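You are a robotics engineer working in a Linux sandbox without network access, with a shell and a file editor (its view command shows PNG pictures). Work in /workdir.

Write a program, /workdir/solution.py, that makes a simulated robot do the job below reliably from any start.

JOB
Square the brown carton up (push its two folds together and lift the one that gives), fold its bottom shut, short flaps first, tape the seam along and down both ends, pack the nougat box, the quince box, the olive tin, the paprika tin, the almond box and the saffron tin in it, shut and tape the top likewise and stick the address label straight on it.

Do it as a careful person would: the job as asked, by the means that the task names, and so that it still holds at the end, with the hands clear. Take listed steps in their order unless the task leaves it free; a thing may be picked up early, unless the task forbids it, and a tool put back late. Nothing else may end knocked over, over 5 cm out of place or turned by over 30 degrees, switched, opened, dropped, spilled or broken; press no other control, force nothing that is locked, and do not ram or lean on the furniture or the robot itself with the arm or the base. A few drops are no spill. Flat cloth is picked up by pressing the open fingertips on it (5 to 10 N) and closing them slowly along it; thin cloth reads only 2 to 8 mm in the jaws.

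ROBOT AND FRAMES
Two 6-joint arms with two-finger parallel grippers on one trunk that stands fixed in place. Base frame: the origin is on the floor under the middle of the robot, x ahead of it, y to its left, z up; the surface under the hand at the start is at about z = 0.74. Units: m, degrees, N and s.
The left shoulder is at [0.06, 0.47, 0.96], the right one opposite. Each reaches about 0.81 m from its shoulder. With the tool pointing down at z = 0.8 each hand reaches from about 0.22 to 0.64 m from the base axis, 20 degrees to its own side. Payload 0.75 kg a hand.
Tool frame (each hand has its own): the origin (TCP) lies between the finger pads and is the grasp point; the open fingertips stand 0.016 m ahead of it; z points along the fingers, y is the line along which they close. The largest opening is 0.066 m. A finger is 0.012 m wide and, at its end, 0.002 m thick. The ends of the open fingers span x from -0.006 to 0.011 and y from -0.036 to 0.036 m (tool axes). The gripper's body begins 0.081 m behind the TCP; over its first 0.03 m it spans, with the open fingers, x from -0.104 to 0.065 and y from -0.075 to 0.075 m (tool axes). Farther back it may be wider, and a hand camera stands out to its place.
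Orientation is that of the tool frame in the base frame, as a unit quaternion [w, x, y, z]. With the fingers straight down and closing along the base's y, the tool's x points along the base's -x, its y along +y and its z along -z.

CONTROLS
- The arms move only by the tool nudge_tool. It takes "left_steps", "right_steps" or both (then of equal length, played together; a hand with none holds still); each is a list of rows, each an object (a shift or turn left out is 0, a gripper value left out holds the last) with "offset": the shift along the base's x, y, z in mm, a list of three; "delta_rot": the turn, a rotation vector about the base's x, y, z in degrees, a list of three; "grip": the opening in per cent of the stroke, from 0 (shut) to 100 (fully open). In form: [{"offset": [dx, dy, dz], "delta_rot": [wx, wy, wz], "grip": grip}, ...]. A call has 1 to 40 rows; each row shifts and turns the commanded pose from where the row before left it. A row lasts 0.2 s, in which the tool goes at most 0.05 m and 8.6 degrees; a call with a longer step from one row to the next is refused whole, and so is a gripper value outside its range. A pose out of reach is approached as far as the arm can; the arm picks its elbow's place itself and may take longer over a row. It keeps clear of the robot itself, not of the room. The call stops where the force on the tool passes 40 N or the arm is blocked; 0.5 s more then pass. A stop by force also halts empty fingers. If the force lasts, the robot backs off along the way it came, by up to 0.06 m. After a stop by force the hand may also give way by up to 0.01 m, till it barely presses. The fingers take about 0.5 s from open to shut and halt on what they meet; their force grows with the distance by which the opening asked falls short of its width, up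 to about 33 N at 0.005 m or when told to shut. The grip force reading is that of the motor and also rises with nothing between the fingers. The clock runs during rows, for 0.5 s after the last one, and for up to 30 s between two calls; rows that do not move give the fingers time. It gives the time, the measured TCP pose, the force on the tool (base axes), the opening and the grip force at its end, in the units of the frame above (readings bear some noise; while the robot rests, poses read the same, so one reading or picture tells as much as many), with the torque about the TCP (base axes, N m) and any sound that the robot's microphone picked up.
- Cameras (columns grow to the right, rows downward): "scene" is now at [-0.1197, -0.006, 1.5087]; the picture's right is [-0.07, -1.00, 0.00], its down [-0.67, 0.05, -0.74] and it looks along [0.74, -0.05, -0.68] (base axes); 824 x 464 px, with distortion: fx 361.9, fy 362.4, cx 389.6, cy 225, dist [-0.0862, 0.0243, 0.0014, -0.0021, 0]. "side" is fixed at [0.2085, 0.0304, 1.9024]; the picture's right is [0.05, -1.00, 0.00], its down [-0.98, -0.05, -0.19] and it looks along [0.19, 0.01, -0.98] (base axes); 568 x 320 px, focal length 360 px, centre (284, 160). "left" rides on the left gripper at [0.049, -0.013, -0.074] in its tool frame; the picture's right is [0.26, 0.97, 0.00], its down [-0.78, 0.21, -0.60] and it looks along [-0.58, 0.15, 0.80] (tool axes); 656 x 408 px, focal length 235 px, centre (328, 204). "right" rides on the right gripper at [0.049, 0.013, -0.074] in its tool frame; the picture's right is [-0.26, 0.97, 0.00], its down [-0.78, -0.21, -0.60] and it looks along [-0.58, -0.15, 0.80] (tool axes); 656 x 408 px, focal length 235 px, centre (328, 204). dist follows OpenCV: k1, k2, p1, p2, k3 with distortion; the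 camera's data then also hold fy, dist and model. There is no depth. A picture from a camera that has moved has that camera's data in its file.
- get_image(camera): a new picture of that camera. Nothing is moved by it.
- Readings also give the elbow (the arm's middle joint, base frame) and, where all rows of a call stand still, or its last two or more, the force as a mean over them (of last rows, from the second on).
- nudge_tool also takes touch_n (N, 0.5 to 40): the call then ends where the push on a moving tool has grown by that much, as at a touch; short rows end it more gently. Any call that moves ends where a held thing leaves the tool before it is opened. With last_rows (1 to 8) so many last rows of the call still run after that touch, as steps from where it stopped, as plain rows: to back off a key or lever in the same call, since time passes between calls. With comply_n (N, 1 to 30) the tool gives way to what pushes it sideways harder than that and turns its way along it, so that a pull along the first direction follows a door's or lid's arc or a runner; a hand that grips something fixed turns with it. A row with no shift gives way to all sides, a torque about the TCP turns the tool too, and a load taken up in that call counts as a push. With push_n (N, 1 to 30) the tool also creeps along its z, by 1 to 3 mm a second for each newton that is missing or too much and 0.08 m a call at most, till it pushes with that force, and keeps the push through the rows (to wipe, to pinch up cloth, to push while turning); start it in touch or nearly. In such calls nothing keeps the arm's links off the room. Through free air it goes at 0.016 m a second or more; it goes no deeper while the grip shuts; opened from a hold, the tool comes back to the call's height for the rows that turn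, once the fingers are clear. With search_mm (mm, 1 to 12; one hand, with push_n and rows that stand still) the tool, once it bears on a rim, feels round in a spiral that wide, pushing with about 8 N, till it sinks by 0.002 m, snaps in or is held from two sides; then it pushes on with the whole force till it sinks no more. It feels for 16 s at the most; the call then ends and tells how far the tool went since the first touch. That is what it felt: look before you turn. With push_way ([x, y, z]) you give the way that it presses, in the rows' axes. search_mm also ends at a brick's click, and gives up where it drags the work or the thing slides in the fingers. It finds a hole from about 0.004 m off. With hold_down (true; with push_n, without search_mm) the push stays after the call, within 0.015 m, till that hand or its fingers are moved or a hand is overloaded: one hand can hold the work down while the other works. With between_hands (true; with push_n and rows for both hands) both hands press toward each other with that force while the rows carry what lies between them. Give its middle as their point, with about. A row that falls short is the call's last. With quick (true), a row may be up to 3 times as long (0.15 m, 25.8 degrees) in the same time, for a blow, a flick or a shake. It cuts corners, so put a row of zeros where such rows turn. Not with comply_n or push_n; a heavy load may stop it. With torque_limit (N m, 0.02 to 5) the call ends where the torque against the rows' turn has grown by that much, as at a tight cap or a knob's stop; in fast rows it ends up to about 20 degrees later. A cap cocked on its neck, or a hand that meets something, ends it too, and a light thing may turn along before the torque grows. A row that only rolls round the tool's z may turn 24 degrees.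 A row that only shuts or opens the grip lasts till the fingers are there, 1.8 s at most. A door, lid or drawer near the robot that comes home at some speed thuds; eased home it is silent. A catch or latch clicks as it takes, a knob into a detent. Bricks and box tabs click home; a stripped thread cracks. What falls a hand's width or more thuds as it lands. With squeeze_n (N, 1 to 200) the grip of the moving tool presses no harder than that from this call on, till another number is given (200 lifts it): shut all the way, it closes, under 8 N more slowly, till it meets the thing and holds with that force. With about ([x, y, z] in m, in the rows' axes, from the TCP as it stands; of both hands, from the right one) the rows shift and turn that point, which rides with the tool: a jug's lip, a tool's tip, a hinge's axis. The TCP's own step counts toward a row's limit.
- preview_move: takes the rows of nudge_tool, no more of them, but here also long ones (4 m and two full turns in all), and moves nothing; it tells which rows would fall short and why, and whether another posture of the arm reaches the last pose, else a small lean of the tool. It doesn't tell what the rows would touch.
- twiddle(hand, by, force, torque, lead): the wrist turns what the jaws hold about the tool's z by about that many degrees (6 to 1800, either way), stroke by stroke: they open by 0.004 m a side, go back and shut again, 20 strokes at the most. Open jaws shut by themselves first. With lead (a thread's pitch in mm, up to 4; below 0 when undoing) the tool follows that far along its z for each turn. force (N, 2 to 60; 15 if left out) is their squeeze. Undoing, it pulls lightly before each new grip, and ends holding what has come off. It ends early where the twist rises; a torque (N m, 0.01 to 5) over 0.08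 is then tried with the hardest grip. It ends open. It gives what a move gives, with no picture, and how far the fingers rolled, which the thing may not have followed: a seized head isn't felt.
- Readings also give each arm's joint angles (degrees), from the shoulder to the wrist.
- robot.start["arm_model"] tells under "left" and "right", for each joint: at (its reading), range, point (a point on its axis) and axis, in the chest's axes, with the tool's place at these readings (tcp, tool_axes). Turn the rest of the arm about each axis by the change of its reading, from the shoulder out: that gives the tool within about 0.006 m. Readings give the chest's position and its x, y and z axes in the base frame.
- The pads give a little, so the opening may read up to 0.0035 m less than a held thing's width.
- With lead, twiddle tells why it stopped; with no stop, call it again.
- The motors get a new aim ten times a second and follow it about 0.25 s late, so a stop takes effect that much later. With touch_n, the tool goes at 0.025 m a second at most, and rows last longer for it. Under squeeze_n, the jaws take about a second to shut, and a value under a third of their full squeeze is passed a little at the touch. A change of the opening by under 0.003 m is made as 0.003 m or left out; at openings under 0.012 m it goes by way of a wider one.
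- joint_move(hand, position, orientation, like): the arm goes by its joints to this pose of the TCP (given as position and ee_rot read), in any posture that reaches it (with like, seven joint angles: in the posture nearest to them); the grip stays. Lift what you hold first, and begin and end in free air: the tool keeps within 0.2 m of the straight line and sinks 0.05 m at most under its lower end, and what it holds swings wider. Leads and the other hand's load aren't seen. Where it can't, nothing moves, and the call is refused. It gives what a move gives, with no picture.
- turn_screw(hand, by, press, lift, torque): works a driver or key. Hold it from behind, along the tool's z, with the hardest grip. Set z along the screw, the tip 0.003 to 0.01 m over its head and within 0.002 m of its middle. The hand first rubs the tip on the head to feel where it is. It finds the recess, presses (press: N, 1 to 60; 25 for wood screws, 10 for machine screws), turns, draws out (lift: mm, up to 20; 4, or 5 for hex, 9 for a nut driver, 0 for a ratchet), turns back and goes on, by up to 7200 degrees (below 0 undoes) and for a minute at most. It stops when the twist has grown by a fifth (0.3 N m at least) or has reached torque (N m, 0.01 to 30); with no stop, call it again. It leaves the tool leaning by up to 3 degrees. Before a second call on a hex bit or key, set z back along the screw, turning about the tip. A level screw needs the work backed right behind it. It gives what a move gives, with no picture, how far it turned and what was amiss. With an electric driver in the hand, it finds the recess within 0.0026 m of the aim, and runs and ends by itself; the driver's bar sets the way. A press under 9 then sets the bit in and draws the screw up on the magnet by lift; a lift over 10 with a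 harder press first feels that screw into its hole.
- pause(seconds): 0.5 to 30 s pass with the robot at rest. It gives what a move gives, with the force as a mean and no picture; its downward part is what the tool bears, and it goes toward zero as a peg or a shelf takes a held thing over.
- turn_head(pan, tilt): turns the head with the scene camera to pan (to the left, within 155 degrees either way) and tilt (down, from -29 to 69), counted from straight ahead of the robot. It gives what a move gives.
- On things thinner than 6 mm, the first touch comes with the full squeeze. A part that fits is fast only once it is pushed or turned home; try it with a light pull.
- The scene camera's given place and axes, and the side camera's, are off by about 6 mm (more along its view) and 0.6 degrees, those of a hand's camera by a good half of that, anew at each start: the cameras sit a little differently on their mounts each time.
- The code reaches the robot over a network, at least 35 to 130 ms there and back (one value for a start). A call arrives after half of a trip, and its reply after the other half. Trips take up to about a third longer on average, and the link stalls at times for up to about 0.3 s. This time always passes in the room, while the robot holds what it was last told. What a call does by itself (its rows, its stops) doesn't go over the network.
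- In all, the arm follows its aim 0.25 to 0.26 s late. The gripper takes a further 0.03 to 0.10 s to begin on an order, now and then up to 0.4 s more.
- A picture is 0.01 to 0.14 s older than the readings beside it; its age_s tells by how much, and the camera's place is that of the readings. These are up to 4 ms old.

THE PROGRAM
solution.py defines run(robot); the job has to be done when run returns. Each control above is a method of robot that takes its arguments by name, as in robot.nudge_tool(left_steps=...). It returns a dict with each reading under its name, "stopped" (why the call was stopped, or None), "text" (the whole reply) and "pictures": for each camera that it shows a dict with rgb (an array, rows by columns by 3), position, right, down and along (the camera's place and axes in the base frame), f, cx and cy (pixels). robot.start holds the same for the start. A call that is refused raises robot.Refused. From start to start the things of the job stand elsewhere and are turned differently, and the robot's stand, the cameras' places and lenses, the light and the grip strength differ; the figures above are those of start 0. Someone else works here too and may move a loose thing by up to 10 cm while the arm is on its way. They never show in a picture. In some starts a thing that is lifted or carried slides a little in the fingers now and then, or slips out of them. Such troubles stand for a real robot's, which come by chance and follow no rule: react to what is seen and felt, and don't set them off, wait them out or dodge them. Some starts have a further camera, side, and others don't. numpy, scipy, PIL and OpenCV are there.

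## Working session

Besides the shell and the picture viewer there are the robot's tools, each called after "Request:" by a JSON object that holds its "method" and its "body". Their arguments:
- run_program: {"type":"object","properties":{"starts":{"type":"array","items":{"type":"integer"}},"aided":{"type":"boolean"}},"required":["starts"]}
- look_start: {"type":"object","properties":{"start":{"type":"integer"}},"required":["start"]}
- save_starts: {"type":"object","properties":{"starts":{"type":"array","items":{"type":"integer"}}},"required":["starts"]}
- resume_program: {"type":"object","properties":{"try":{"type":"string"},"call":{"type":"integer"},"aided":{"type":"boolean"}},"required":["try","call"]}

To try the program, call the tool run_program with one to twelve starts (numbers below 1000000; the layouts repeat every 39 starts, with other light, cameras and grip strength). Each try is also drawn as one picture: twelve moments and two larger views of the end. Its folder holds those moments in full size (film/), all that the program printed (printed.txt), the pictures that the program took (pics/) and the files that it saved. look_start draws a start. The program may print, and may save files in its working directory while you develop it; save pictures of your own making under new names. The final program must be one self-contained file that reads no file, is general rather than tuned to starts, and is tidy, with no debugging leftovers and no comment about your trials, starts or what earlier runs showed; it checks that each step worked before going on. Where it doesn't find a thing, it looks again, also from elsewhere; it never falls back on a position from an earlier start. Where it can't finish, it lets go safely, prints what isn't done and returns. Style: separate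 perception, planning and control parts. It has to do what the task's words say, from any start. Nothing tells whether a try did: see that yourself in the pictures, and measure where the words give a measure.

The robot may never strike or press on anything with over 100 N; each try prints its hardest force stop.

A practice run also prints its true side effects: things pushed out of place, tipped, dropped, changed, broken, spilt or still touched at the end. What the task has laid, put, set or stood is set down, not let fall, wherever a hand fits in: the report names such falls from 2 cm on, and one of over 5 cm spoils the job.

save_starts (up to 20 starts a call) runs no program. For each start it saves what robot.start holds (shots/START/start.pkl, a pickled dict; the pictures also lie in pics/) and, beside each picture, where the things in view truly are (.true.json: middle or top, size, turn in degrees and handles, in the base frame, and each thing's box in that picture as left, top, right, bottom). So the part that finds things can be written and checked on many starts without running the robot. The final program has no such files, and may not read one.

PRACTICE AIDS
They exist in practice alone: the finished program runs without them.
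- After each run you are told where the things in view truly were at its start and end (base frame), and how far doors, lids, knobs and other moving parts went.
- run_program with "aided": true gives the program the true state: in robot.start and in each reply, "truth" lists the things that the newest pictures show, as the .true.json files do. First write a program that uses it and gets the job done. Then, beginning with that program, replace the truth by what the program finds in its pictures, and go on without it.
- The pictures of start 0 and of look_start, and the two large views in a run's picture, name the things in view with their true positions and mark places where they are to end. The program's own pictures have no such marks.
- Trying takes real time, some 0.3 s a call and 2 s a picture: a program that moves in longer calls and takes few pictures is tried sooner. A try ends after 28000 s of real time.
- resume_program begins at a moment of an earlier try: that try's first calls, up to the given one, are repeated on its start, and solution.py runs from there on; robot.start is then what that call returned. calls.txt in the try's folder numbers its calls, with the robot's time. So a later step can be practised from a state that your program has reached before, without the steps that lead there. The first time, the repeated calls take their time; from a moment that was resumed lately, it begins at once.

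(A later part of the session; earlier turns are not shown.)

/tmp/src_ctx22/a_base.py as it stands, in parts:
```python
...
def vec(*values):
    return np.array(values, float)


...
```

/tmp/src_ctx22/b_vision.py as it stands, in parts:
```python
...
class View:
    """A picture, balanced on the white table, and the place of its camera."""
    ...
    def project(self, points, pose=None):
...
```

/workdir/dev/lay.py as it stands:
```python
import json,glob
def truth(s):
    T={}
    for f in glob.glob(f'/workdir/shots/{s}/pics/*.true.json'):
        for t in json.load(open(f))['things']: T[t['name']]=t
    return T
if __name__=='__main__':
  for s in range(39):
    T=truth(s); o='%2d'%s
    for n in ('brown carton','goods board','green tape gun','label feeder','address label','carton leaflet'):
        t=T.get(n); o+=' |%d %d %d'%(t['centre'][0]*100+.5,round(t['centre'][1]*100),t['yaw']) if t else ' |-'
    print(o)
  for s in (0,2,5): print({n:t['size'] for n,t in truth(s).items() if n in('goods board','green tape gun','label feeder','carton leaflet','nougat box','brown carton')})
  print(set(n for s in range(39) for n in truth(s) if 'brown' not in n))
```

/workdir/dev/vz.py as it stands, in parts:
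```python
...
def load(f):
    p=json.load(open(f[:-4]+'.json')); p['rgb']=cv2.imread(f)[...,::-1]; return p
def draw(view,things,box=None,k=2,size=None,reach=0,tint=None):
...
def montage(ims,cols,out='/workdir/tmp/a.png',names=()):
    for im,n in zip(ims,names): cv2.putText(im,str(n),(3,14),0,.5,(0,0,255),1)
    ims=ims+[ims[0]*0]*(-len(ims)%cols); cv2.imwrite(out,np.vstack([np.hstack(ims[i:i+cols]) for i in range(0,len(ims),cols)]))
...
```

View /workdir/runs/128_start433/film.png

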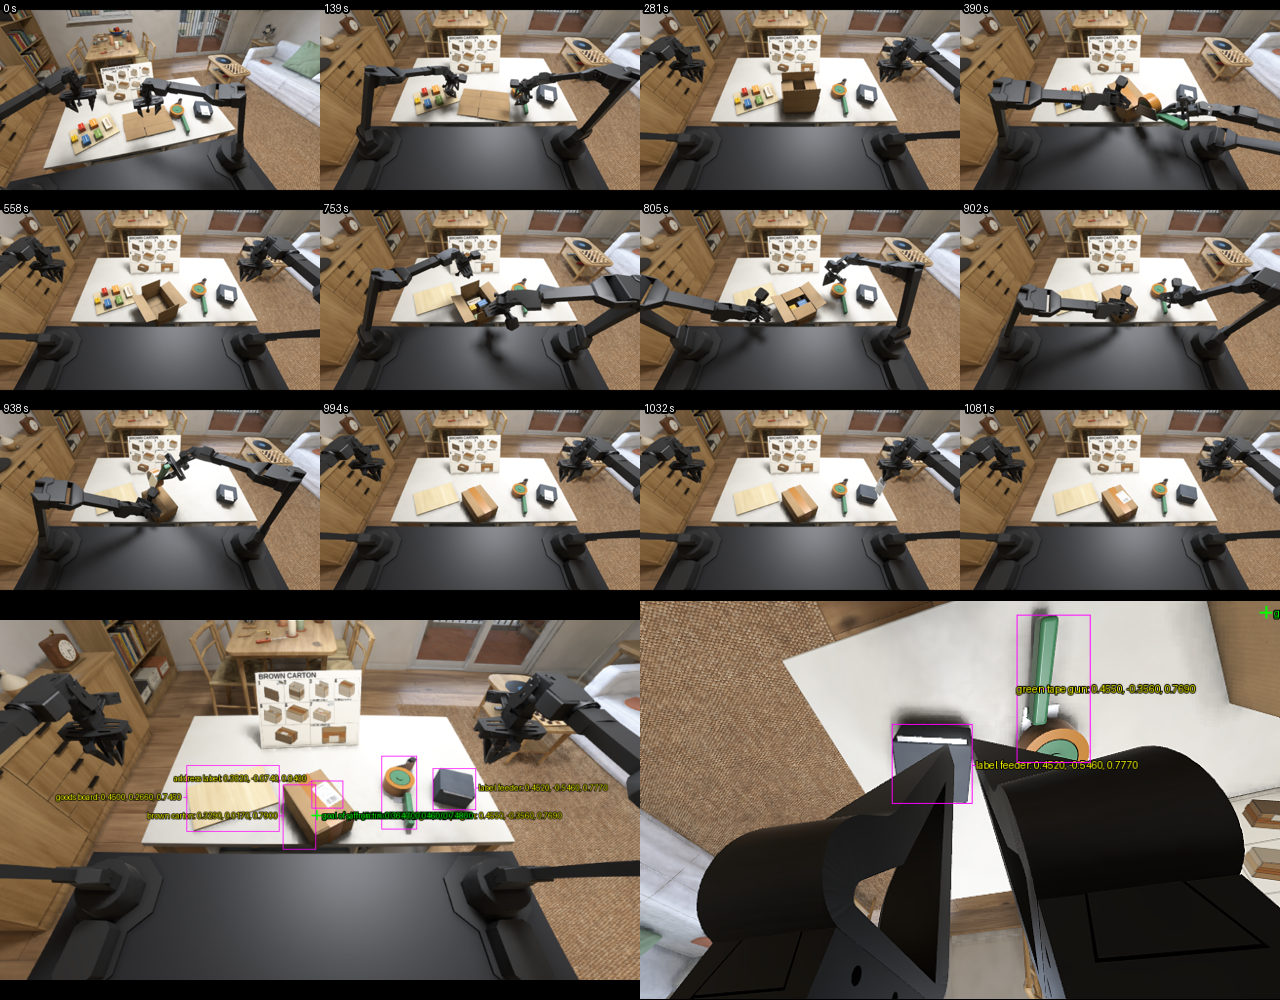

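```bash
cd /workdir && ls runs/128_start433/pics | tail -24; tail -32 runs/128_start433/calls.txt | cut -c1-200; sed -n '/^LABEL = /,$p' src/c_things.py; sed -n '/^def label_pinch/,/^def peeling/p' src/e_plan.py; cat dev/vz.py
```

```text
513_right.json
513_right.png
515_scene.json
515_scene.png
517_right.json
517_right.png
519_scene.json
519_scene.png
520_scene.json
520_scene.png
522_right.json
522_right.png
525_left.json
525_left.png
528_right.json
528_right.png
532_right.json
532_right.png
542_scene.json
542_scene.png
546_scene.json
546_scene.png
567_scene.json
567_scene.png
508 1021.1 s nudge_tool
509 1023.9 s nudge_tool
510 1025.0 s nudge_tool
511 1027.0 s nudge_tool
512 1028.2 s joint_move
513 1032.0 s nudge_tool
514 1032.1 s get_image
515 1035.5 s nudge_tool
516 1036.7 s joint_move
517 1038.1 s nudge_tool
518 1038.1 s get_image
519 1039.4 s nudge_tool
520 1040.3 s nudge_tool
521 1041.0 s nudge_tool
522 1041.8 s nudge_tool
523 1044.7 s nudge_tool
524 1049.4 s nudge_tool
525 1052.2 s nudge_tool
526 1054.0 s nudge_tool
527 1056.4 s nudge_tool
528 1057.3 s nudge_tool
529 1058.5 s nudge_tool
530 1061.7 s nudge_tool
531 1064.0 s nudge_tool
532 1066.6 s nudge_tool
533 1069.2 s nudge_tool
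534 1070.3 s nudge_tool
535 1074.8 s nudge_tool
536 1076.4 s nudge_tool
537 1077.6 s joint_move
538 1081.0 s nudge_tool
539 1081.0 s get_image
LABEL = vec(0.09, 0.06, 0)
LABEL_HEIGHT = TABLE + 0.0755
FEEDER = vec(0.1086, 0.118, 0.074)


def feeder_parts(x):
    """The label and the feeder under it, from the label's middle and the way into the feeder; a fourth number raises them."""
    label = Pose(vec(x[0], x[1], LABEL_HEIGHT + sum(x[3:])), rot_z(x[2]))
    return [Box(label, LABEL / 2), Box(label @ Pose(vec(0.0425, 0, -0.0385), np.eye(3)), FEEDER / 2)]


def slate(view):
    bluish = np.maximum(ramp(view.saturation, 0.25, 0.15), ramp(np.abs(wrap(view.hue + 140)), 45, 30))
    return np.float32(ramp(view.value, 0.74, 0.6) * bluish)


def find_feeder(views, middle, radius):
    view, place = views[0], middle
    for span in (radius, 0.02):
        place, score = match(view, slate(view), feeder_parts, vec(*place[:2], LABEL_HEIGHT), span, range(-84, 85, 6), unlike=1)
    body = feeder_parts(place)[1].pose.p
    guesses = [vec(*(body - 0.0425 * heading(yaw))[:2], yaw) for yaw in place[2] + vec(0, 90, -90) if abs(yaw) < 100]
    place, _ = max((match_edges(view, feeder_parts, guess, 0.024, 12) for guess in guesses), key=lambda item: item[1])
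    place, backing = fit(feeder_parts, place, (0.004, 0.004, 4), views, None, (4, 3, 2))
    return feeder_parts(place), min(2 * score, 0.3 + backing)


def feeder_close_up(label, view):
    """The feeder whose place is nearly known, also in height, and how sure that is."""
    guess = vec(*label.pose.p[:2], yaw_of(label.pose), label.pose.p[2] - LABEL_HEIGHT)
    place, backing = fit(feeder_parts, guess, (0.004, 0.004, 2, 0.004), [view], None, (8, 5, 3, 2))
    return feeder_parts(place), backing


def is_white(view, middle):
    """Whether the label shows round this point."""
    uv = view.project(middle + np.stack(np.meshgrid(*[np.linspace(-0.012, 0.012, 7)] * 2, [0]), -1)[:, :, 0])
    return np.mean((sample(view.value, uv) > 0.72) & (sample(view.saturation, uv) < 0.16)) > 0.5


def leaflet_parts(x):
    """The leaflet on its stand, from the middle of its foot."""
    foot = Pose(vec(x[0], x[1], TABLE), rot_z(x[2]) @ rot_y(33))
    return [Box(foot @ Pose(Z * 0.158, np.eye(3)), (0.003, 0.21, 0.158))]


def find_leaflet(view):
    """By its rows of drawings on white."""
    stroke = disc(0.036 * view.focal[0])
    paper = cv2.morphologyEx(view.rgb.min(2), cv2.MORPH_CLOSE, stroke)
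    drawn = ramp(paper - view.rgb.min(2), 0.15, 0.3)
    likeness = np.float32(ramp(paper, 0.6, 0.75) * ramp(cv2.morphologyEx(drawn, cv2.MORPH_CLOSE, stroke), 0.2, 0.6))
    place = vec(0.66, 0.05)
    for radius in (0.25, 0.08, 0.03):
        place, score = match(view, likeness, leaflet_parts, vec(*place[:2], TABLE), radius, range(-30, 31, 6), 0.008)
    place, _ = fit(leaflet_parts, place, (0.02, 0.02, 5), [view], None, (8, 5, 3))
    return leaflet_parts(place), 2 * score
def label_pinch(skew):
    """Where fingers that come at this angle to its length hold the label: at its free end, or at a corner of that."""
    return vec(-0.034, -0.019 * np.sign(skew) * (abs(skew) > 35), 0)


def peeling(label):
"""offline helpers: from vz import *"""
import sys,glob,json,pickle,time
sys.path.insert(0,'/workdir/dev')
exec(''.join(open(f).read() for f in sorted(glob.glob('/workdir/src/[a-g]*.py'))))
from lay import truth
np.set_printoptions(precision=1,suppress=True,linewidth=200)
def mm(v): return (np.asarray(v)*1000).round().astype(int).tolist()
def load(f):
    p=json.load(open(f[:-4]+'.json')); p['rgb']=cv2.imread(f)[...,::-1]; return p
def draw(view,things,box=None,k=2,size=None,reach=0,tint=None):
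    im=np.uint8(np.clip(view.rgb*215*(.6+.4*view.clear[...,None]),0,255))[...,::-1]; O=[Outline(p,view) for p in things]
    if box is None:
        uv=np.concatenate([o.uv for o in O]+[np.zeros((0,2))]); uv=uv if len(uv) else np.array([[0,0],[600,400.]]); c=(uv.min(0)+uv.max(0))/2; r=(uv.max(0)-uv.min(0))/2+8
        s=np.array(size or (2*r*k)); r=s/2*max(2*r/s); box=np.r_[c-r,c+r]
    box=np.array(box,float); k=size[0]/(box[2]-box[0]) if size else k; size=size or tuple(int(x) for x in (box[2:]-box[:2])*k)
    im=cv2.warpAffine(np.ascontiguousarray(im),np.array([[k,0,-k*box[0]],[0,k,-k*box[1]]]),size,flags=cv2.INTER_CUBIC)
    for o in O:
        for u,r in zip(o.uv,o.rim): cv2.circle(im,tuple(((u-box[:2])*k).round().astype(int).tolist()),1,(255,0,255) if r else (255,255,0),-1)
    return im
def montage(ims,cols,out='/workdir/tmp/a.png',names=()):
    for im,n in zip(ims,names): cv2.putText(im,str(n),(3,14),0,.5,(0,0,255),1)
    ims=ims+[ims[0]*0]*(-len(ims)%cols); cv2.imwrite(out,np.vstack([np.hstack(ims[i:i+cols]) for i in range(0,len(ims),cols)]))
def shot(s,cam):
    st=pickle.load(open(f'/workdir/shots/{s}/start.pkl','rb')); v=View(cam,st['pictures'][cam])
    v.hide(np.concatenate([arm_balls(h,np.delete(st[h+'_joint angles'],2),.066) for h in HANDS])); return v
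def survey(run):
    V,T,ml,mr=pickle.load(open(f'/workdir/runs/{run}/views.pkl','rb')); s=int(run.split('start')[1])
    E=Eyes(pickle.load(open(f'/workdir/shots/{s%39}/start.pkl','rb'))); E.mounts={'left':Pose(**ml),'right':Pose(**mr)}
    for v in V: v['pic']['rgb']=cv2.imdecode(v['pic']['rgb'],1)
    def mk(i): v=V[i]; return E.view(v['name'],v['pic'],v['q'],np.concatenate([arm_balls(h,v['q'][h]+E.zero(h),.066) for h in HANDS]))
    return E,V,T,mk
RUNS=['071_start%d'%s for s in (17,3,35,2,14)]
def free_sizes():
    i0=Outline.__init__
    def init(s,parts,*a,**k): i0(s,parts,*a,**k); s.h0=np.array([p.half for p in parts])+1e-9
    def misses(s,parts,pose=None):
        A,P,H=[np.array(x) for x in zip(*[(p.pose.R,p.pose.p,p.half+1e-9) for p in parts])]
        return ((s.view.project(P[s.index]+np.einsum("nij,nj->ni",A[s.index],s.local*(H/s.h0)[s.index]),pose)-s.uv)*s.normal).sum(1)-s.offset
    Outline.__init__,Outline.misses=init,misses
def rooms():
    o={}
    for s,(th,n,g) in pickle.load(open('/workdir/tmp/rooms.pkl','rb')).items():
        r=Room(); r.things|={k:[Box(Pose(p,R),h) if t=='Box' else Cylinder(Pose(p,R),h[0],h[2]) for t,p,R,h in P] for k,P in th.items() if k not in('table','platform')}; r.gun_home=Pose(**g); o[s]=(r,Carton(*n,LYING),Pose(**g))
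    return o
exec(open('/workdir/dev/harness.py').read().split('class Spy')[0].replace("def log(","def _log("))
def views(run):
    V=pickle.load(open(f'/workdir/runs/{run}/views.pkl','rb'))
    for v in V: v.update(_unflat({k:v[k] for k in('pose','tools','carton','gun','label','goods','grip')}))
    return V
def mkview(v):
    w=View(v['name'],dict(v['pic'],rgb=cv2.imdecode(v['pic']['rgb'],1))); w.pose=v['pose']; w.hide(v['balls']); return w
def snap(run,n): return _unflat(pickle.load(open(f'/workdir/runs/{run}/snaps.pkl','rb'))[n])
```

```bash
cd /workdir && cat src/b_vision.py src/d_eyes.py
```

```text
# ======================================================================================
# Perception: pictures, and fitting boxes and cylinders to what they show
# ======================================================================================

TABLE = 0.74


def ramp(value, zero, one):
    return np.clip((value - zero) / (one - zero), 0, 1)


def sample(image, uv):
    """The picture's values at places given as rows by columns by 2; zero outside it."""
    uv = np.clip(uv, -99, 9999).astype(np.float32)
    return cv2.remap(image, uv[..., 0], uv[..., 1], cv2.INTER_LINEAR)


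def disc(radius):
    return cv2.getStructuringElement(cv2.MORPH_ELLIPSE, (2 * int(radius) + 1,) * 2)


class View:
    """A picture, balanced on the white table, and the place of its camera."""

    def __init__(self, name, picture):
        self.name, self.picture = name, picture
        self.told = Pose(picture["position"], frame(picture["along"], x=np.array(picture["right"], float)))
        self.pose = self.told
        self.joints = None
        self.focal = vec(picture["f"], picture.get("fy", picture["f"]))
        self.centre = vec(picture["cx"], picture["cy"]) - 0.5
        self.distortion = np.array(picture.get("dist", np.zeros(5)), float)
        self.rgb = picture["rgb"].astype(np.float32)
        self.clear = np.ones(self.rgb.shape[:2], np.float32)
        self.rgb /= self.white()
        r, g, b = cv2.split(cv2.GaussianBlur(self.rgb, (0, 0), 0.7))
        self.value = np.maximum(np.maximum(r, g), b)
        self.saturation = (self.value - np.minimum(np.minimum(r, g), b)) / (self.value + 0.03)
        self.hue = atan2d((g - b) * 0.866, r - (g + b) / 2)

    def white(self):
        table = np.stack(np.meshgrid(np.linspace(0.3, 0.6, 30), np.linspace(-0.6, 0.6, 90), [TABLE]), -1)[:, :, 0]
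        for pixels in (sample(self.rgb, self.project(table)).reshape(-1, 3), self.rgb[::4, ::4].reshape(-1, 3)):
            pixels = pixels[pixels.min(1) > np.maximum(0.8 * pixels.max(1), 110)]
            if len(pixels) > 100:
                bluish = pixels[:, 2] / pixels[:, 0]
                pixels = pixels[bluish >= np.percentile(bluish, 30)]
                return np.median(pixels[pixels.min(1) >= np.median(pixels.min(1))], 0)
        return np.float32(215)

    def project(self, points, pose=None):
        local = (pose or self.pose).inverse() @ points
        flat = local[..., :2] / np.maximum(local[..., 2:], 1e-3)
        if self.distortion.any():
            k1, k2, p1, p2, _ = self.distortion
            square = np.minimum((flat ** 2).sum(-1, keepdims=True), 4)
            skew = 2 * (flat @ (p2, p1))[..., None]
            flat = flat * (1 + k1 * square + k2 * square ** 2 + skew) + square * (p2, p1)
        return flat * self.focal + self.centre

    def hide(self, balls):
        """Marks where the robot, given as balls (x, y, z, radius), is in the picture."""
        height, width = self.clear.shape
        uv = np.stack(np.meshgrid(np.arange(1.5, width, 4), np.arange(1.5, height, 4)), -1)
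        flat = cv2.undistortPoints(((uv - self.centre) / self.focal).reshape(-1, 1, 2), np.eye(3), self.distortion)
        rays = np.c_[flat[:, 0], np.ones(len(flat))]
        rays /= np.linalg.norm(rays, axis=1, keepdims=True)
        middles = self.pose.inverse() @ balls[:, :3]
        grazing = (middles ** 2).sum(1) - balls[:, 3] ** 2
        hit = (rays @ middles[grazing > 0].T > np.sqrt(grazing[grazing > 0])).any(1)
        self.clear = cv2.resize(np.float32(~hit).reshape(uv.shape[:2]), (width, height))

    def cover(self, parts):
        """Leaves these parts and their shadows out of account; returns the view."""
        for part in parts:
            corners = Box(part.pose, part.half + 0.01).corners()
            cv2.fillConvexPoly(self.clear, cv2.convexHull(np.int32(self.project(corners))), 0)
        return self

    def tint(self, hue, width, least, most=2.0):
        """How well each pixel has this hue, and a saturation between least and most."""
        return np.float32(ramp(np.abs(wrap(self.hue - hue)), width + 5, width - 1)
                          * ramp(self.saturation, least - 0.05, least + 0.05)
                          * ramp(self.saturation, most + 0.05, most - 0.05))

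    def on_plane(self, image, middle, radius, cell):
        """The picture as seen from above on the level plane through middle: x along rows, y down."""
        steps = np.arange(-round(radius / cell), round(radius / cell) + 1) * cell
        uv = self.project(np.stack(np.meshgrid(steps, steps, [0]), -1)[:, :, 0] + middle)
        return sample(image, uv) * sample(self.clear, uv)


class Box:
    """A box with these half sizes."""
    CORNERS = np.array(list(itertools.product((-1, 1), repeat=3)), float)
    EDGES = [(np.eye(3)[a], np.eye(3)[(a + 1) % 3] * i, np.eye(3)[(a + 2) % 3] * j)
             for a in range(3) for i in (-1, 1) for j in (-1, 1)]

    def __init__(self, pose, half):
        self.pose, self.half = pose, np.array(half, float)

    def corners(self):
        return self.pose @ (self.CORNERS * self.half)

    def edges(self, eye, step):
        """In its own axes, for an eye there: points on the edges in sight, their direction, and the way out."""
        found = [np.zeros((0, 9))]
        for along, one, other in self.EDGES:
            facing = sum(eye @ side > abs(self.half @ side) for side in (one, other))
            count = int(2 * (self.half @ along) / step)
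            if count and (facing == 1 or facing == 2 and self.half.min() > 0.004):
                middle = (one + other) * self.half
                out = unit(cross(along, middle - eye) if facing == 1 else one + other)
                points = middle + np.outer((np.arange(count) + 0.5) / count * 2 - 1, along * self.half)
                found.append(np.c_[points, np.tile(np.r_[along, out * np.sign(out @ middle)], (count, 1))])
        return np.split(np.concatenate(found), 3, axis=1)

    def blocks(self, eye, points, beyond=False):
        """Which rays from the eye meet it before their point (or, with beyond, anywhere)."""
        start, way = (eye - self.pose.p) @ self.pose.R, (points - eye) @ self.pose.R + 1e-12
        near, far = (-self.half - start) / way, (self.half - start) / way
        enters, leaves = np.minimum(near, far).max(1), np.maximum(near, far).min(1)
        return (enters < leaves) & (leaves > 0) & (beyond | (enters < 1))

    def distance(self, points):
        outside = np.abs(self.pose.inverse() @ points) - self.half
        return np.linalg.norm(np.maximum(outside, 0), axis=-1) + np.minimum(outside.max(-1), 0)


class Cylinder(Box):
    """A cylinder about its z."""
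    CORNERS = np.array([(cosd(a), sind(a), z) for a in range(0, 360, 20) for z in (-1, 1)])

    def __init__(self, pose, radius, half_height):
        super().__init__(pose, (radius, radius, half_height))

    def edges(self, eye, step):
        radius, _, height = self.half
        angles = np.linspace(0, 360, max(8, int(2 * np.pi * radius / step)), endpoint=False)
        out = np.c_[cosd(angles), sind(angles), 0 * angles]
        found = []
        for end in (-1, 1):
            rim, along = out * radius + Z * end * height, np.cross(Z, out)
            way = np.cross(along, rim - eye)
            way *= np.sign((way * rim).sum(1, keepdims=True)) / np.linalg.norm(way, axis=1, keepdims=True)
            found.append(np.c_[rim, along, way][(end * eye[2] > height) | (out @ eye > radius)])
            grazing = np.degrees(np.arccos(radius / max(norm(eye[:2]), radius)))
            side = heading(atan2d(eye[1], eye[0]) + end * grazing)
            found += [np.r_[side * radius + Z * z, Z, side][None] for z in np.arange(step - height, height, step)]
        return np.split(np.concatenate(found), 3, axis=1)

    def blocks(self, eye, points, beyond=False):
        start, way = (eye - self.pose.p) @ self.pose.R, (points - eye) @ self.pose.R + 1e-12
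        square = (way[:, :2] ** 2).sum(1)
        nearest = -(way[:, :2] @ start[:2]) / square
        chord = np.sqrt(np.maximum(nearest ** 2 - (start[:2] @ start[:2] - self.half[0] ** 2) / square, 0))
        low, high = np.sort([(-self.half[2] - start[2]) / way[:, 2], (self.half[2] - start[2]) / way[:, 2]], axis=0)
        enters, leaves = np.maximum(low, nearest - chord), np.minimum(high, nearest + chord)
        return (enters < leaves) & (leaves > 0) & (beyond | (enters < 1))

    def distance(self, points):
        local = self.pose.inverse() @ points
        outside = np.stack([np.linalg.norm(local[..., :2], axis=-1), np.abs(local[..., 2])], -1) - self.half[1:]
        return np.linalg.norm(np.maximum(outside, 0), axis=-1) + np.minimum(outside.max(-1), 0)


class Sheet:
    """A flat convex polygon, given anticlockwise in its own x and y."""

    def __init__(self, pose, polygon):
        self.pose, self.starts = pose, np.c_[polygon, np.zeros(len(polygon))]
        self.sides = np.roll(self.starts, -1, 0) - self.starts

    def edges(self, eye, step):
        found = []
        for start, side in zip(self.starts, self.sides):
            out = unit(cross(side, start - eye))
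            found += [np.r_[start + unit(side) * length, unit(side), out * np.sign(out @ cross(side, Z))]
                      for length in np.arange(step / 2, norm(side), step)]
        return np.split(np.array(found), 3, axis=1)

    def blocks(self, eye, points, beyond=False):
        start, way = (eye - self.pose.p) @ self.pose.R, (points - eye) @ self.pose.R + 1e-12
        part = -start[2] / way[:, 2]
        inside = np.cross(self.sides, (start + way * part[:, None])[:, None] - self.starts)[..., 2].min(1) > 0
        return inside & (beyond | (part < 1))


class Edge:
    """A straight piece of an outline, with the way out of the thing."""

    def __init__(self, start, end, out):
        self.pose, self.length = Pose(start, frame(end - start, x=out)), norm(end - start)

    def edges(self, eye, step):
        out = unit(cross(Z, eye))
        along = np.linspace(0.1, 0.9, 12)[:, None] * Z * self.length
        return along, 0 * along + Z, 0 * along + out * np.sign(out[0])

    def blocks(self, eye, points, beyond=False):
        return np.zeros(len(points), bool)


class Outline:
    """Points on the edges of some parts that a view should show, and the edges found near them."""

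    def __init__(self, parts, view, only=None, screens=()):
        eye, rows = view.pose.p, []
        for i in range(len(parts)) if only is None else only:
            pose = parts[i].pose
            local, along, out = parts[i].edges(pose.inverse() @ eye, max(4 * norm(pose.p - eye) / view.focal[0], 0.003))
            rows.append(np.c_[np.full(len(local), i), local, pose @ local, along @ pose.R.T, out @ pose.R.T])
        index, local, points, along, out = np.split(np.concatenate(rows), [1, 4, 7, 10], axis=1)
        uv = view.project(points)
        tangent = view.project(points + along * 1e-4) - uv
        normal = tangent[:, ::-1] * (1, -1) / (np.linalg.norm(tangent, axis=1, keepdims=True) + 1e-12)
        normal *= np.sign(((view.project(points + out * 1e-4) - uv) * normal).sum(1, keepdims=True))
        keep = (points - eye) @ view.pose.R[:, 2] > 0.02
        if len(uv):
            keep &= sample(view.clear, uv[None])[0] > 0.99
        keep &= ~np.any([part.blocks(eye, points + out * 0.0012) for part in [*parts, *screens]], axis=0)
        self.view, self.index, self.local = view, index[keep, 0].astype(int), local[keep]
        self.points, self.uv, self.normal = points[keep], uv[keep], normal[keep]
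        self.rim = ~np.any([part.blocks(eye, (points + out * 0.003)[keep], True) for part in parts], axis=0)
        self.offset, self.strength = np.zeros((2, keep.sum()))

    def search(self, reach, tint=None):
        """Seeks within reach pixels across each edge: on the rim for the end of the tint, else for any step."""
        if not len(self.uv):
            return self
        steps = np.arange(-reach - 3, reach + 4)
        across = self.uv[:, None] + self.normal[:, None] * steps[:, None]
        lines = [across + self.normal[:, None, ::-1] * (side, -side) for side in (-1.3, 0, 1.3)]
        colour = sum(sample(self.view.rgb, line) for line in lines) / 3

        def step_in(values):
            return (values[:, 4:-2] + values[:, 5:-1] - values[:, 2:-4] - values[:, 1:-5]) / 2

        change = step_in(colour)
        strength = np.linalg.norm(change, axis=2) / (colour[:, 3:-3].mean(2) + 0.25) * 2.5
        if tint is not None:
            fading = -step_in(sum(sample(tint, line) for line in lines) / 3)
            strength = np.where(self.rim[:, None], fading * (1 + 0.2 * np.tanh(strength)), strength * (reach <= 4))
            change = change - 0.85 * change.mean(2, keepdims=True) * self.rim[:, None, None]
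        strength = strength * (sample(self.view.clear, across)[:, 3:-3] > 0.99)
        best = (strength * (1 - 0.35 * np.abs(steps[3:-3]) / (reach + 1))).argmax(1)
        rows = np.arange(len(best))
        window = colour[rows[:, None], best[:, None] + np.arange(7)]
        slope = np.maximum(np.einsum("nsc,nc->ns", np.diff(window, axis=1), change[rows, best]), 0) ** 2 + 1e-12
        self.offset = best - reach + slope @ np.arange(-2.5, 3) / slope.sum(1)
        self.strength = np.minimum(strength[rows, best], 1)
        return self

    def misses(self, parts, pose=None):
        """How many pixels each point, as these parts have it, lies off the edge found for it."""
        axes, places = np.array([part.pose.R for part in parts]), np.array([part.pose.p for part in parts])
        points = places[self.index] + np.einsum("nij,nj->ni", axes[self.index], self.local)
        return ((self.view.project(points, pose) - self.uv) * self.normal).sum(1) - self.offset


def fit(model, guess, spread, views, tint=None, reaches=(10, 6, 3, 2), cameras=None, screens=(), prior=None):
    """Adjusts the numbers of a model till its edges lie on those in the views.

    model turns the numbers into parts, cameras (if given) into the views' poses; spread tells how
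    far each may be off. Returns them and the share of the rim that was found where it should be.
    """
    x, spread = np.array(guess, float), np.array(spread, float)
    prior = x.copy() if prior is None else prior
    tints = [tint and tint(view) for view in views]

    def misses(x):
        parts, poses = model(x), cameras(x) if cameras else [None] * len(views)
        return np.concatenate([outline.misses(parts, pose) for outline, pose in zip(outlines, poses)])

    for reach in reaches:
        for view, pose in zip(views, cameras(x) if cameras else ()):
            view.pose = pose
        outlines = [Outline(model(x), view, screens=screens).search(reach, t) for view, t in zip(views, tints)]
        trust = ramp(np.concatenate([outline.strength for outline in outlines]), 0.15, 0.5)
        left = misses(x)
        slopes = np.array([(misses(x + d * 1e-3) - left) / 1e-3 for d in np.diag(spread)]).T
        move = np.zeros(len(x))
        for scale in np.linspace(max(reach / 2, 0.7), max(reach / 6, 0.7), 6):
            weighted = slopes.T * trust / (1 + ((left + slopes @ move) / scale) ** 2) / (4 + scale ** 2)
            move = -np.linalg.solve(weighted @ slopes + np.eye(len(x)), weighted @ left + (x - prior) / spread)
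        x = x + move * spread
    for view, pose in zip(views, cameras(x) if cameras else ()):
        view.pose = pose
    return x, support(model(x), views, tint, screens)


def support(parts, views, tint=None, screens=()):
    """The share of the parts' rim that the views show where it should be."""
    outlines = [Outline(parts, view, screens=screens).search(3, tint and tint(view)) for view in views]
    found = sum((o.rim & (o.strength > 0.25) & (np.abs(o.offset) < 1.5)).sum() for o in outlines)
    return found / max(sum(o.rim.sum() for o in outlines), 20)


def match(view, likeness, model, middle, radius, yaws, cell=0.003, unlike=0, on=None):
    """Seeks a thing within radius of middle, and on a box if that is given, by its likeness in each pixel.

    model turns (x, y, yaw) into parts, of which the first so many are unlike the thing.
    Returns the best (x, y, yaw) and its score, 1 at best.
    """
    eye, shadows = view.pose.p, []
    for yaw in yaws:
        rays = [part.corners() - eye for part in model(vec(*middle[:2], yaw))]
        shadows.append([(eye + r * (middle[2] - eye[2]) / np.minimum(r[:, 2:], -0.02) - middle)[:, :2] for r in rays])
    border = 0.012
    half = int(np.ceil((max(np.abs(s).max() for shadow in shadows for s in shadow) + border) / cell)) + 1
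    seen = view.on_plane(2 * likeness - 1, middle, (round(radius / cell) + half) * cell, cell)
    steps = np.arange(-round(radius / cell), round(radius / cell) + 1) * cell
    places = np.stack(np.meshgrid(middle[0] + steps, middle[1] + steps, [on.pose.p[2] if on else 0]), -1)[:, :, 0]
    barred, best = np.float32(on.distance(places) > 0) if on else 0, (-9.0, None)
    for yaw, shadow in zip(yaws, shadows):
        inside = np.zeros((2 * half + 1,) * 2, np.float32)
        for i, points in reversed(list(enumerate(shadow))):
            cv2.fillConvexPoly(inside, cv2.convexHull(np.int32((points / cell + half) * 16)), int(i >= unlike), shift=4)
        ring = cv2.dilate(inside, disc(border / cell)) - inside
        scores = cv2.matchTemplate(seen, 0.6 * inside / inside.sum() - 0.4 * ring / ring.sum(), cv2.TM_CCORR)
        _, score, _, (column, row) = cv2.minMaxLoc(scores - barred)
        if score > best[0]:
            best = (score, vec(*places[row, column, :2], yaw))
    return best[1], best[0]


def edge_gauge(view, blur):
    """A function that tells how well an outline lies on edges of the picture, for each set of places of its points."""
    soft = np.log(cv2.GaussianBlur(view.rgb, (0, 0), blur) + 0.15)
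    slopes = [cv2.Sobel(soft, -1, 1 - k, k) * view.clear[..., None] * blur / 8 for k in (0, 1)]

    def gauge(outline, places):
        uv = view.project(places)
        across, along = (np.linalg.norm(sum(sample(slopes[k], uv) * way[:, k:k + 1] for k in (0, 1)), axis=2)
                         for way in (outline.normal, outline.normal[:, ::-1] * (1, -1)))
        return np.clip((across - along) / 0.1, -0.3, 1).mean(1)
    return gauge


def match_edges(view, model, guess, radius, turn, screens=(), cell=0.002):
    """The (x, y, yaw) near the guess at which the model's edges lie best on edges of the picture."""
    gauge = edge_gauge(view, max(0.6 * cell * view.focal[0] / norm(view.pose.p - model(guess)[0].pose.p), 0.8))
    steps = np.arange(-radius, radius + 1e-6, cell)
    shifts = np.array([(x, y, 0) for x in steps for y in steps])
    best = (-1.0, guess)
    for yaw in guess[2] + np.arange(-turn, turn + 1, 4):
        outline = Outline(model(vec(*guess[:2], yaw)), view, screens=screens)
        if len(outline.uv) > 10:
            scores = gauge(outline, outline.points + shifts[:, None])
            if scores.max() > best[0]:
                best = (scores.max(), vec(*(guess[:2] + shifts[scores.argmax(), :2]), yaw))
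    return best[1], best[0]

# ======================================================================================
# Perception: where the cameras and the hands truly are
# ======================================================================================

ZERO_SPREAD = vec(1.5, 0.4, 0.4, 2.5, 2.0, 2.0)
MOUNT_SPREAD = vec(0.003, 0.003, 0.005, 0.35, 0.35, 0.35)
FINGER_EDGES = [Edge(vec(*start) * (1, side, 1), vec(*end) * (1, side, 1), vec(*out) * (1, side, 1))
                for side in (1, -1) for start, end, out in (
                    ((0.0087, 0.033, 0.016), (0.0159, 0.0491, -0.02), X),
                    ((0.0098, 0.033, 0.016), (-0.0022, 0.033, 0.016), Z),
                    ((-0.0022, 0.033, 0.016), (-0.0102, 0.033, -0.03), -X - Y))]
HEAD_SPREAD = vec(0.006, 0.006, 0.01, 0.6, 0.6, 0.6)


def small_pose(numbers):
    return Pose(numbers[:3], from_rotvec(numbers[3:]))


def told_tool(hand, reply):
    w, x, y, z = reply[hand + "_ee_rot"]
    return Pose(reply[hand + "_position"], Rotation.from_quat([x, y, z, w]).as_matrix())


class Eyes:
    """The cameras, and the errors of their mounts and of the joints' zeros."""

    def __init__(self, start):
        self.mounts = {h: told_tool(h, start).inverse() @ View(h, start["pictures"][h]).told for h in HANDS}
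        self.errors = np.zeros(30)

    def zero(self, hand, errors=None):
        return (self.errors if errors is None else errors)[12 * HANDS.index(hand):][:6]

    def hand_camera(self, hand, read, errors):
        tool = forward(hand, read + self.zero(hand, errors))
        return tool @ self.mounts[hand] @ small_pose(errors[12 * HANDS.index(hand) + 6:][:6])

    def place(self, view, errors):
        if view.name in HANDS:
            return self.hand_camera(view.name, view.joints, errors)
        return view.told @ small_pose(errors[24:])

    def view(self, name, picture, read, balls):
        """read: the joint readings of each arm; balls: what of the robot may be in the way."""
        view = View(name, picture)
        if name in HANDS:
            view.joints = inverse(name, view.told @ self.mounts[name].inverse(), read[name])
            view.joints = read[name] if view.joints is None else view.joints
        view.pose = self.place(view, self.errors)
        view.hide(balls)
        return view

    def mount_error(self, hand, views):
        """How the camera sits, from where its pictures show the open fingers."""
        view = View(hand, dict(views[0].picture, rgb=np.median([view.picture["rgb"] for view in views], axis=0)))
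        error, backing = fit(lambda x: FINGER_EDGES, np.zeros(6), MOUNT_SPREAD, [view],
                             lambda view: np.float32(ramp(view.value, 0.62, 0.4)), (40, 30, 20, 12, 8, 4, 3, 2),
                             lambda x: [self.mounts[hand] @ small_pose(x)])
        return error * (backing > 0.4)

    def calibrate(self, carton, views):
        """Fits the errors so that all views agree on the flat carton; returns it, and each view's support."""
        for i, hand in enumerate(HANDS):
            self.errors[12 * i + 6:][:6] = self.mount_error(hand, [view for view in views if view.name == hand])
        known = MOUNT_SPREAD * (0.2, 0.2, 0.12, 1, 1, 1)
        spread = np.r_[0.01, 0.01, 1, 0.5, ZERO_SPREAD, known, ZERO_SPREAD, known, HEAD_SPREAD]
        x, _ = fit(lambda x: carton.model(x[:4]), np.r_[carton.numbers, self.errors], spread, views, brown,
                   (40, 25, 14, 8, 4, 3, 2), lambda x: [self.place(view, x[4:]) for view in views])
        self.errors, carton = x[4:], carton.moved(x[:4])
        return carton, [support(carton.parts(), [view], brown) for view in views]

    def telling_postures(self, hand, postures, count):
        """Those of the postures whose pictures together tell most about the hand's errors."""
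        spread = np.r_[ZERO_SPREAD, MOUNT_SPREAD, ZERO_SPREAD, MOUNT_SPREAD][:12]
        slopes = []
        for q in postures:
            base, columns = self.hand_camera(hand, q, 0 * self.errors), []
            for i in range(12):
                errors = np.zeros(30)
                errors[12 * HANDS.index(hand) + i] = spread[i]
                moved = self.hand_camera(hand, q, errors)
                columns.append(np.r_[(moved.p - base.p) / 0.001, to_rotvec(moved.R @ base.R.T) / 0.2])
            slopes.append(np.array(columns))
        known, chosen = np.eye(12), []
        for _ in range(count):
            best = min(set(range(len(postures))) - set(chosen),
                       key=lambda i: np.trace(np.linalg.inv(known + slopes[i] @ slopes[i].T)))
            known, chosen = known + slopes[best] @ slopes[best].T, chosen + [best]
        return [postures[i] for i in chosen]
```

```bash
cd /workdir && cat > tmp/l1.py <<'E'
from vz import *
ims=[];names=[]
for d in sorted(glob.glob('runs/%s_*'%sys.argv[1])):
    F=sorted(glob.glob(d+'/pics/*_scene.png'),key=lambda f:int(f.split('/')[-1].split('_')[0]))
    for f,c in zip(F[-3:],((0.36,-0.43,1.0),(0.38,-0.07,0.92),(0.37,-0.05,0.84))):
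        v=View('scene',load(f)); u=v.project(vec(*c)); r=62
        ims.append(draw(v,[],box=(u[0]-r,u[1]-r,u[0]+r,u[1]+r),size=(260,260))); names.append(d[-3:])
montage(ims,6,names=names)
E
export PYTHONPATH=dev:tmp:$PYTHONPATH OMP_NUM_THREADS=1; python3 tmp/l1.py 128
```

```text
(no output)
```

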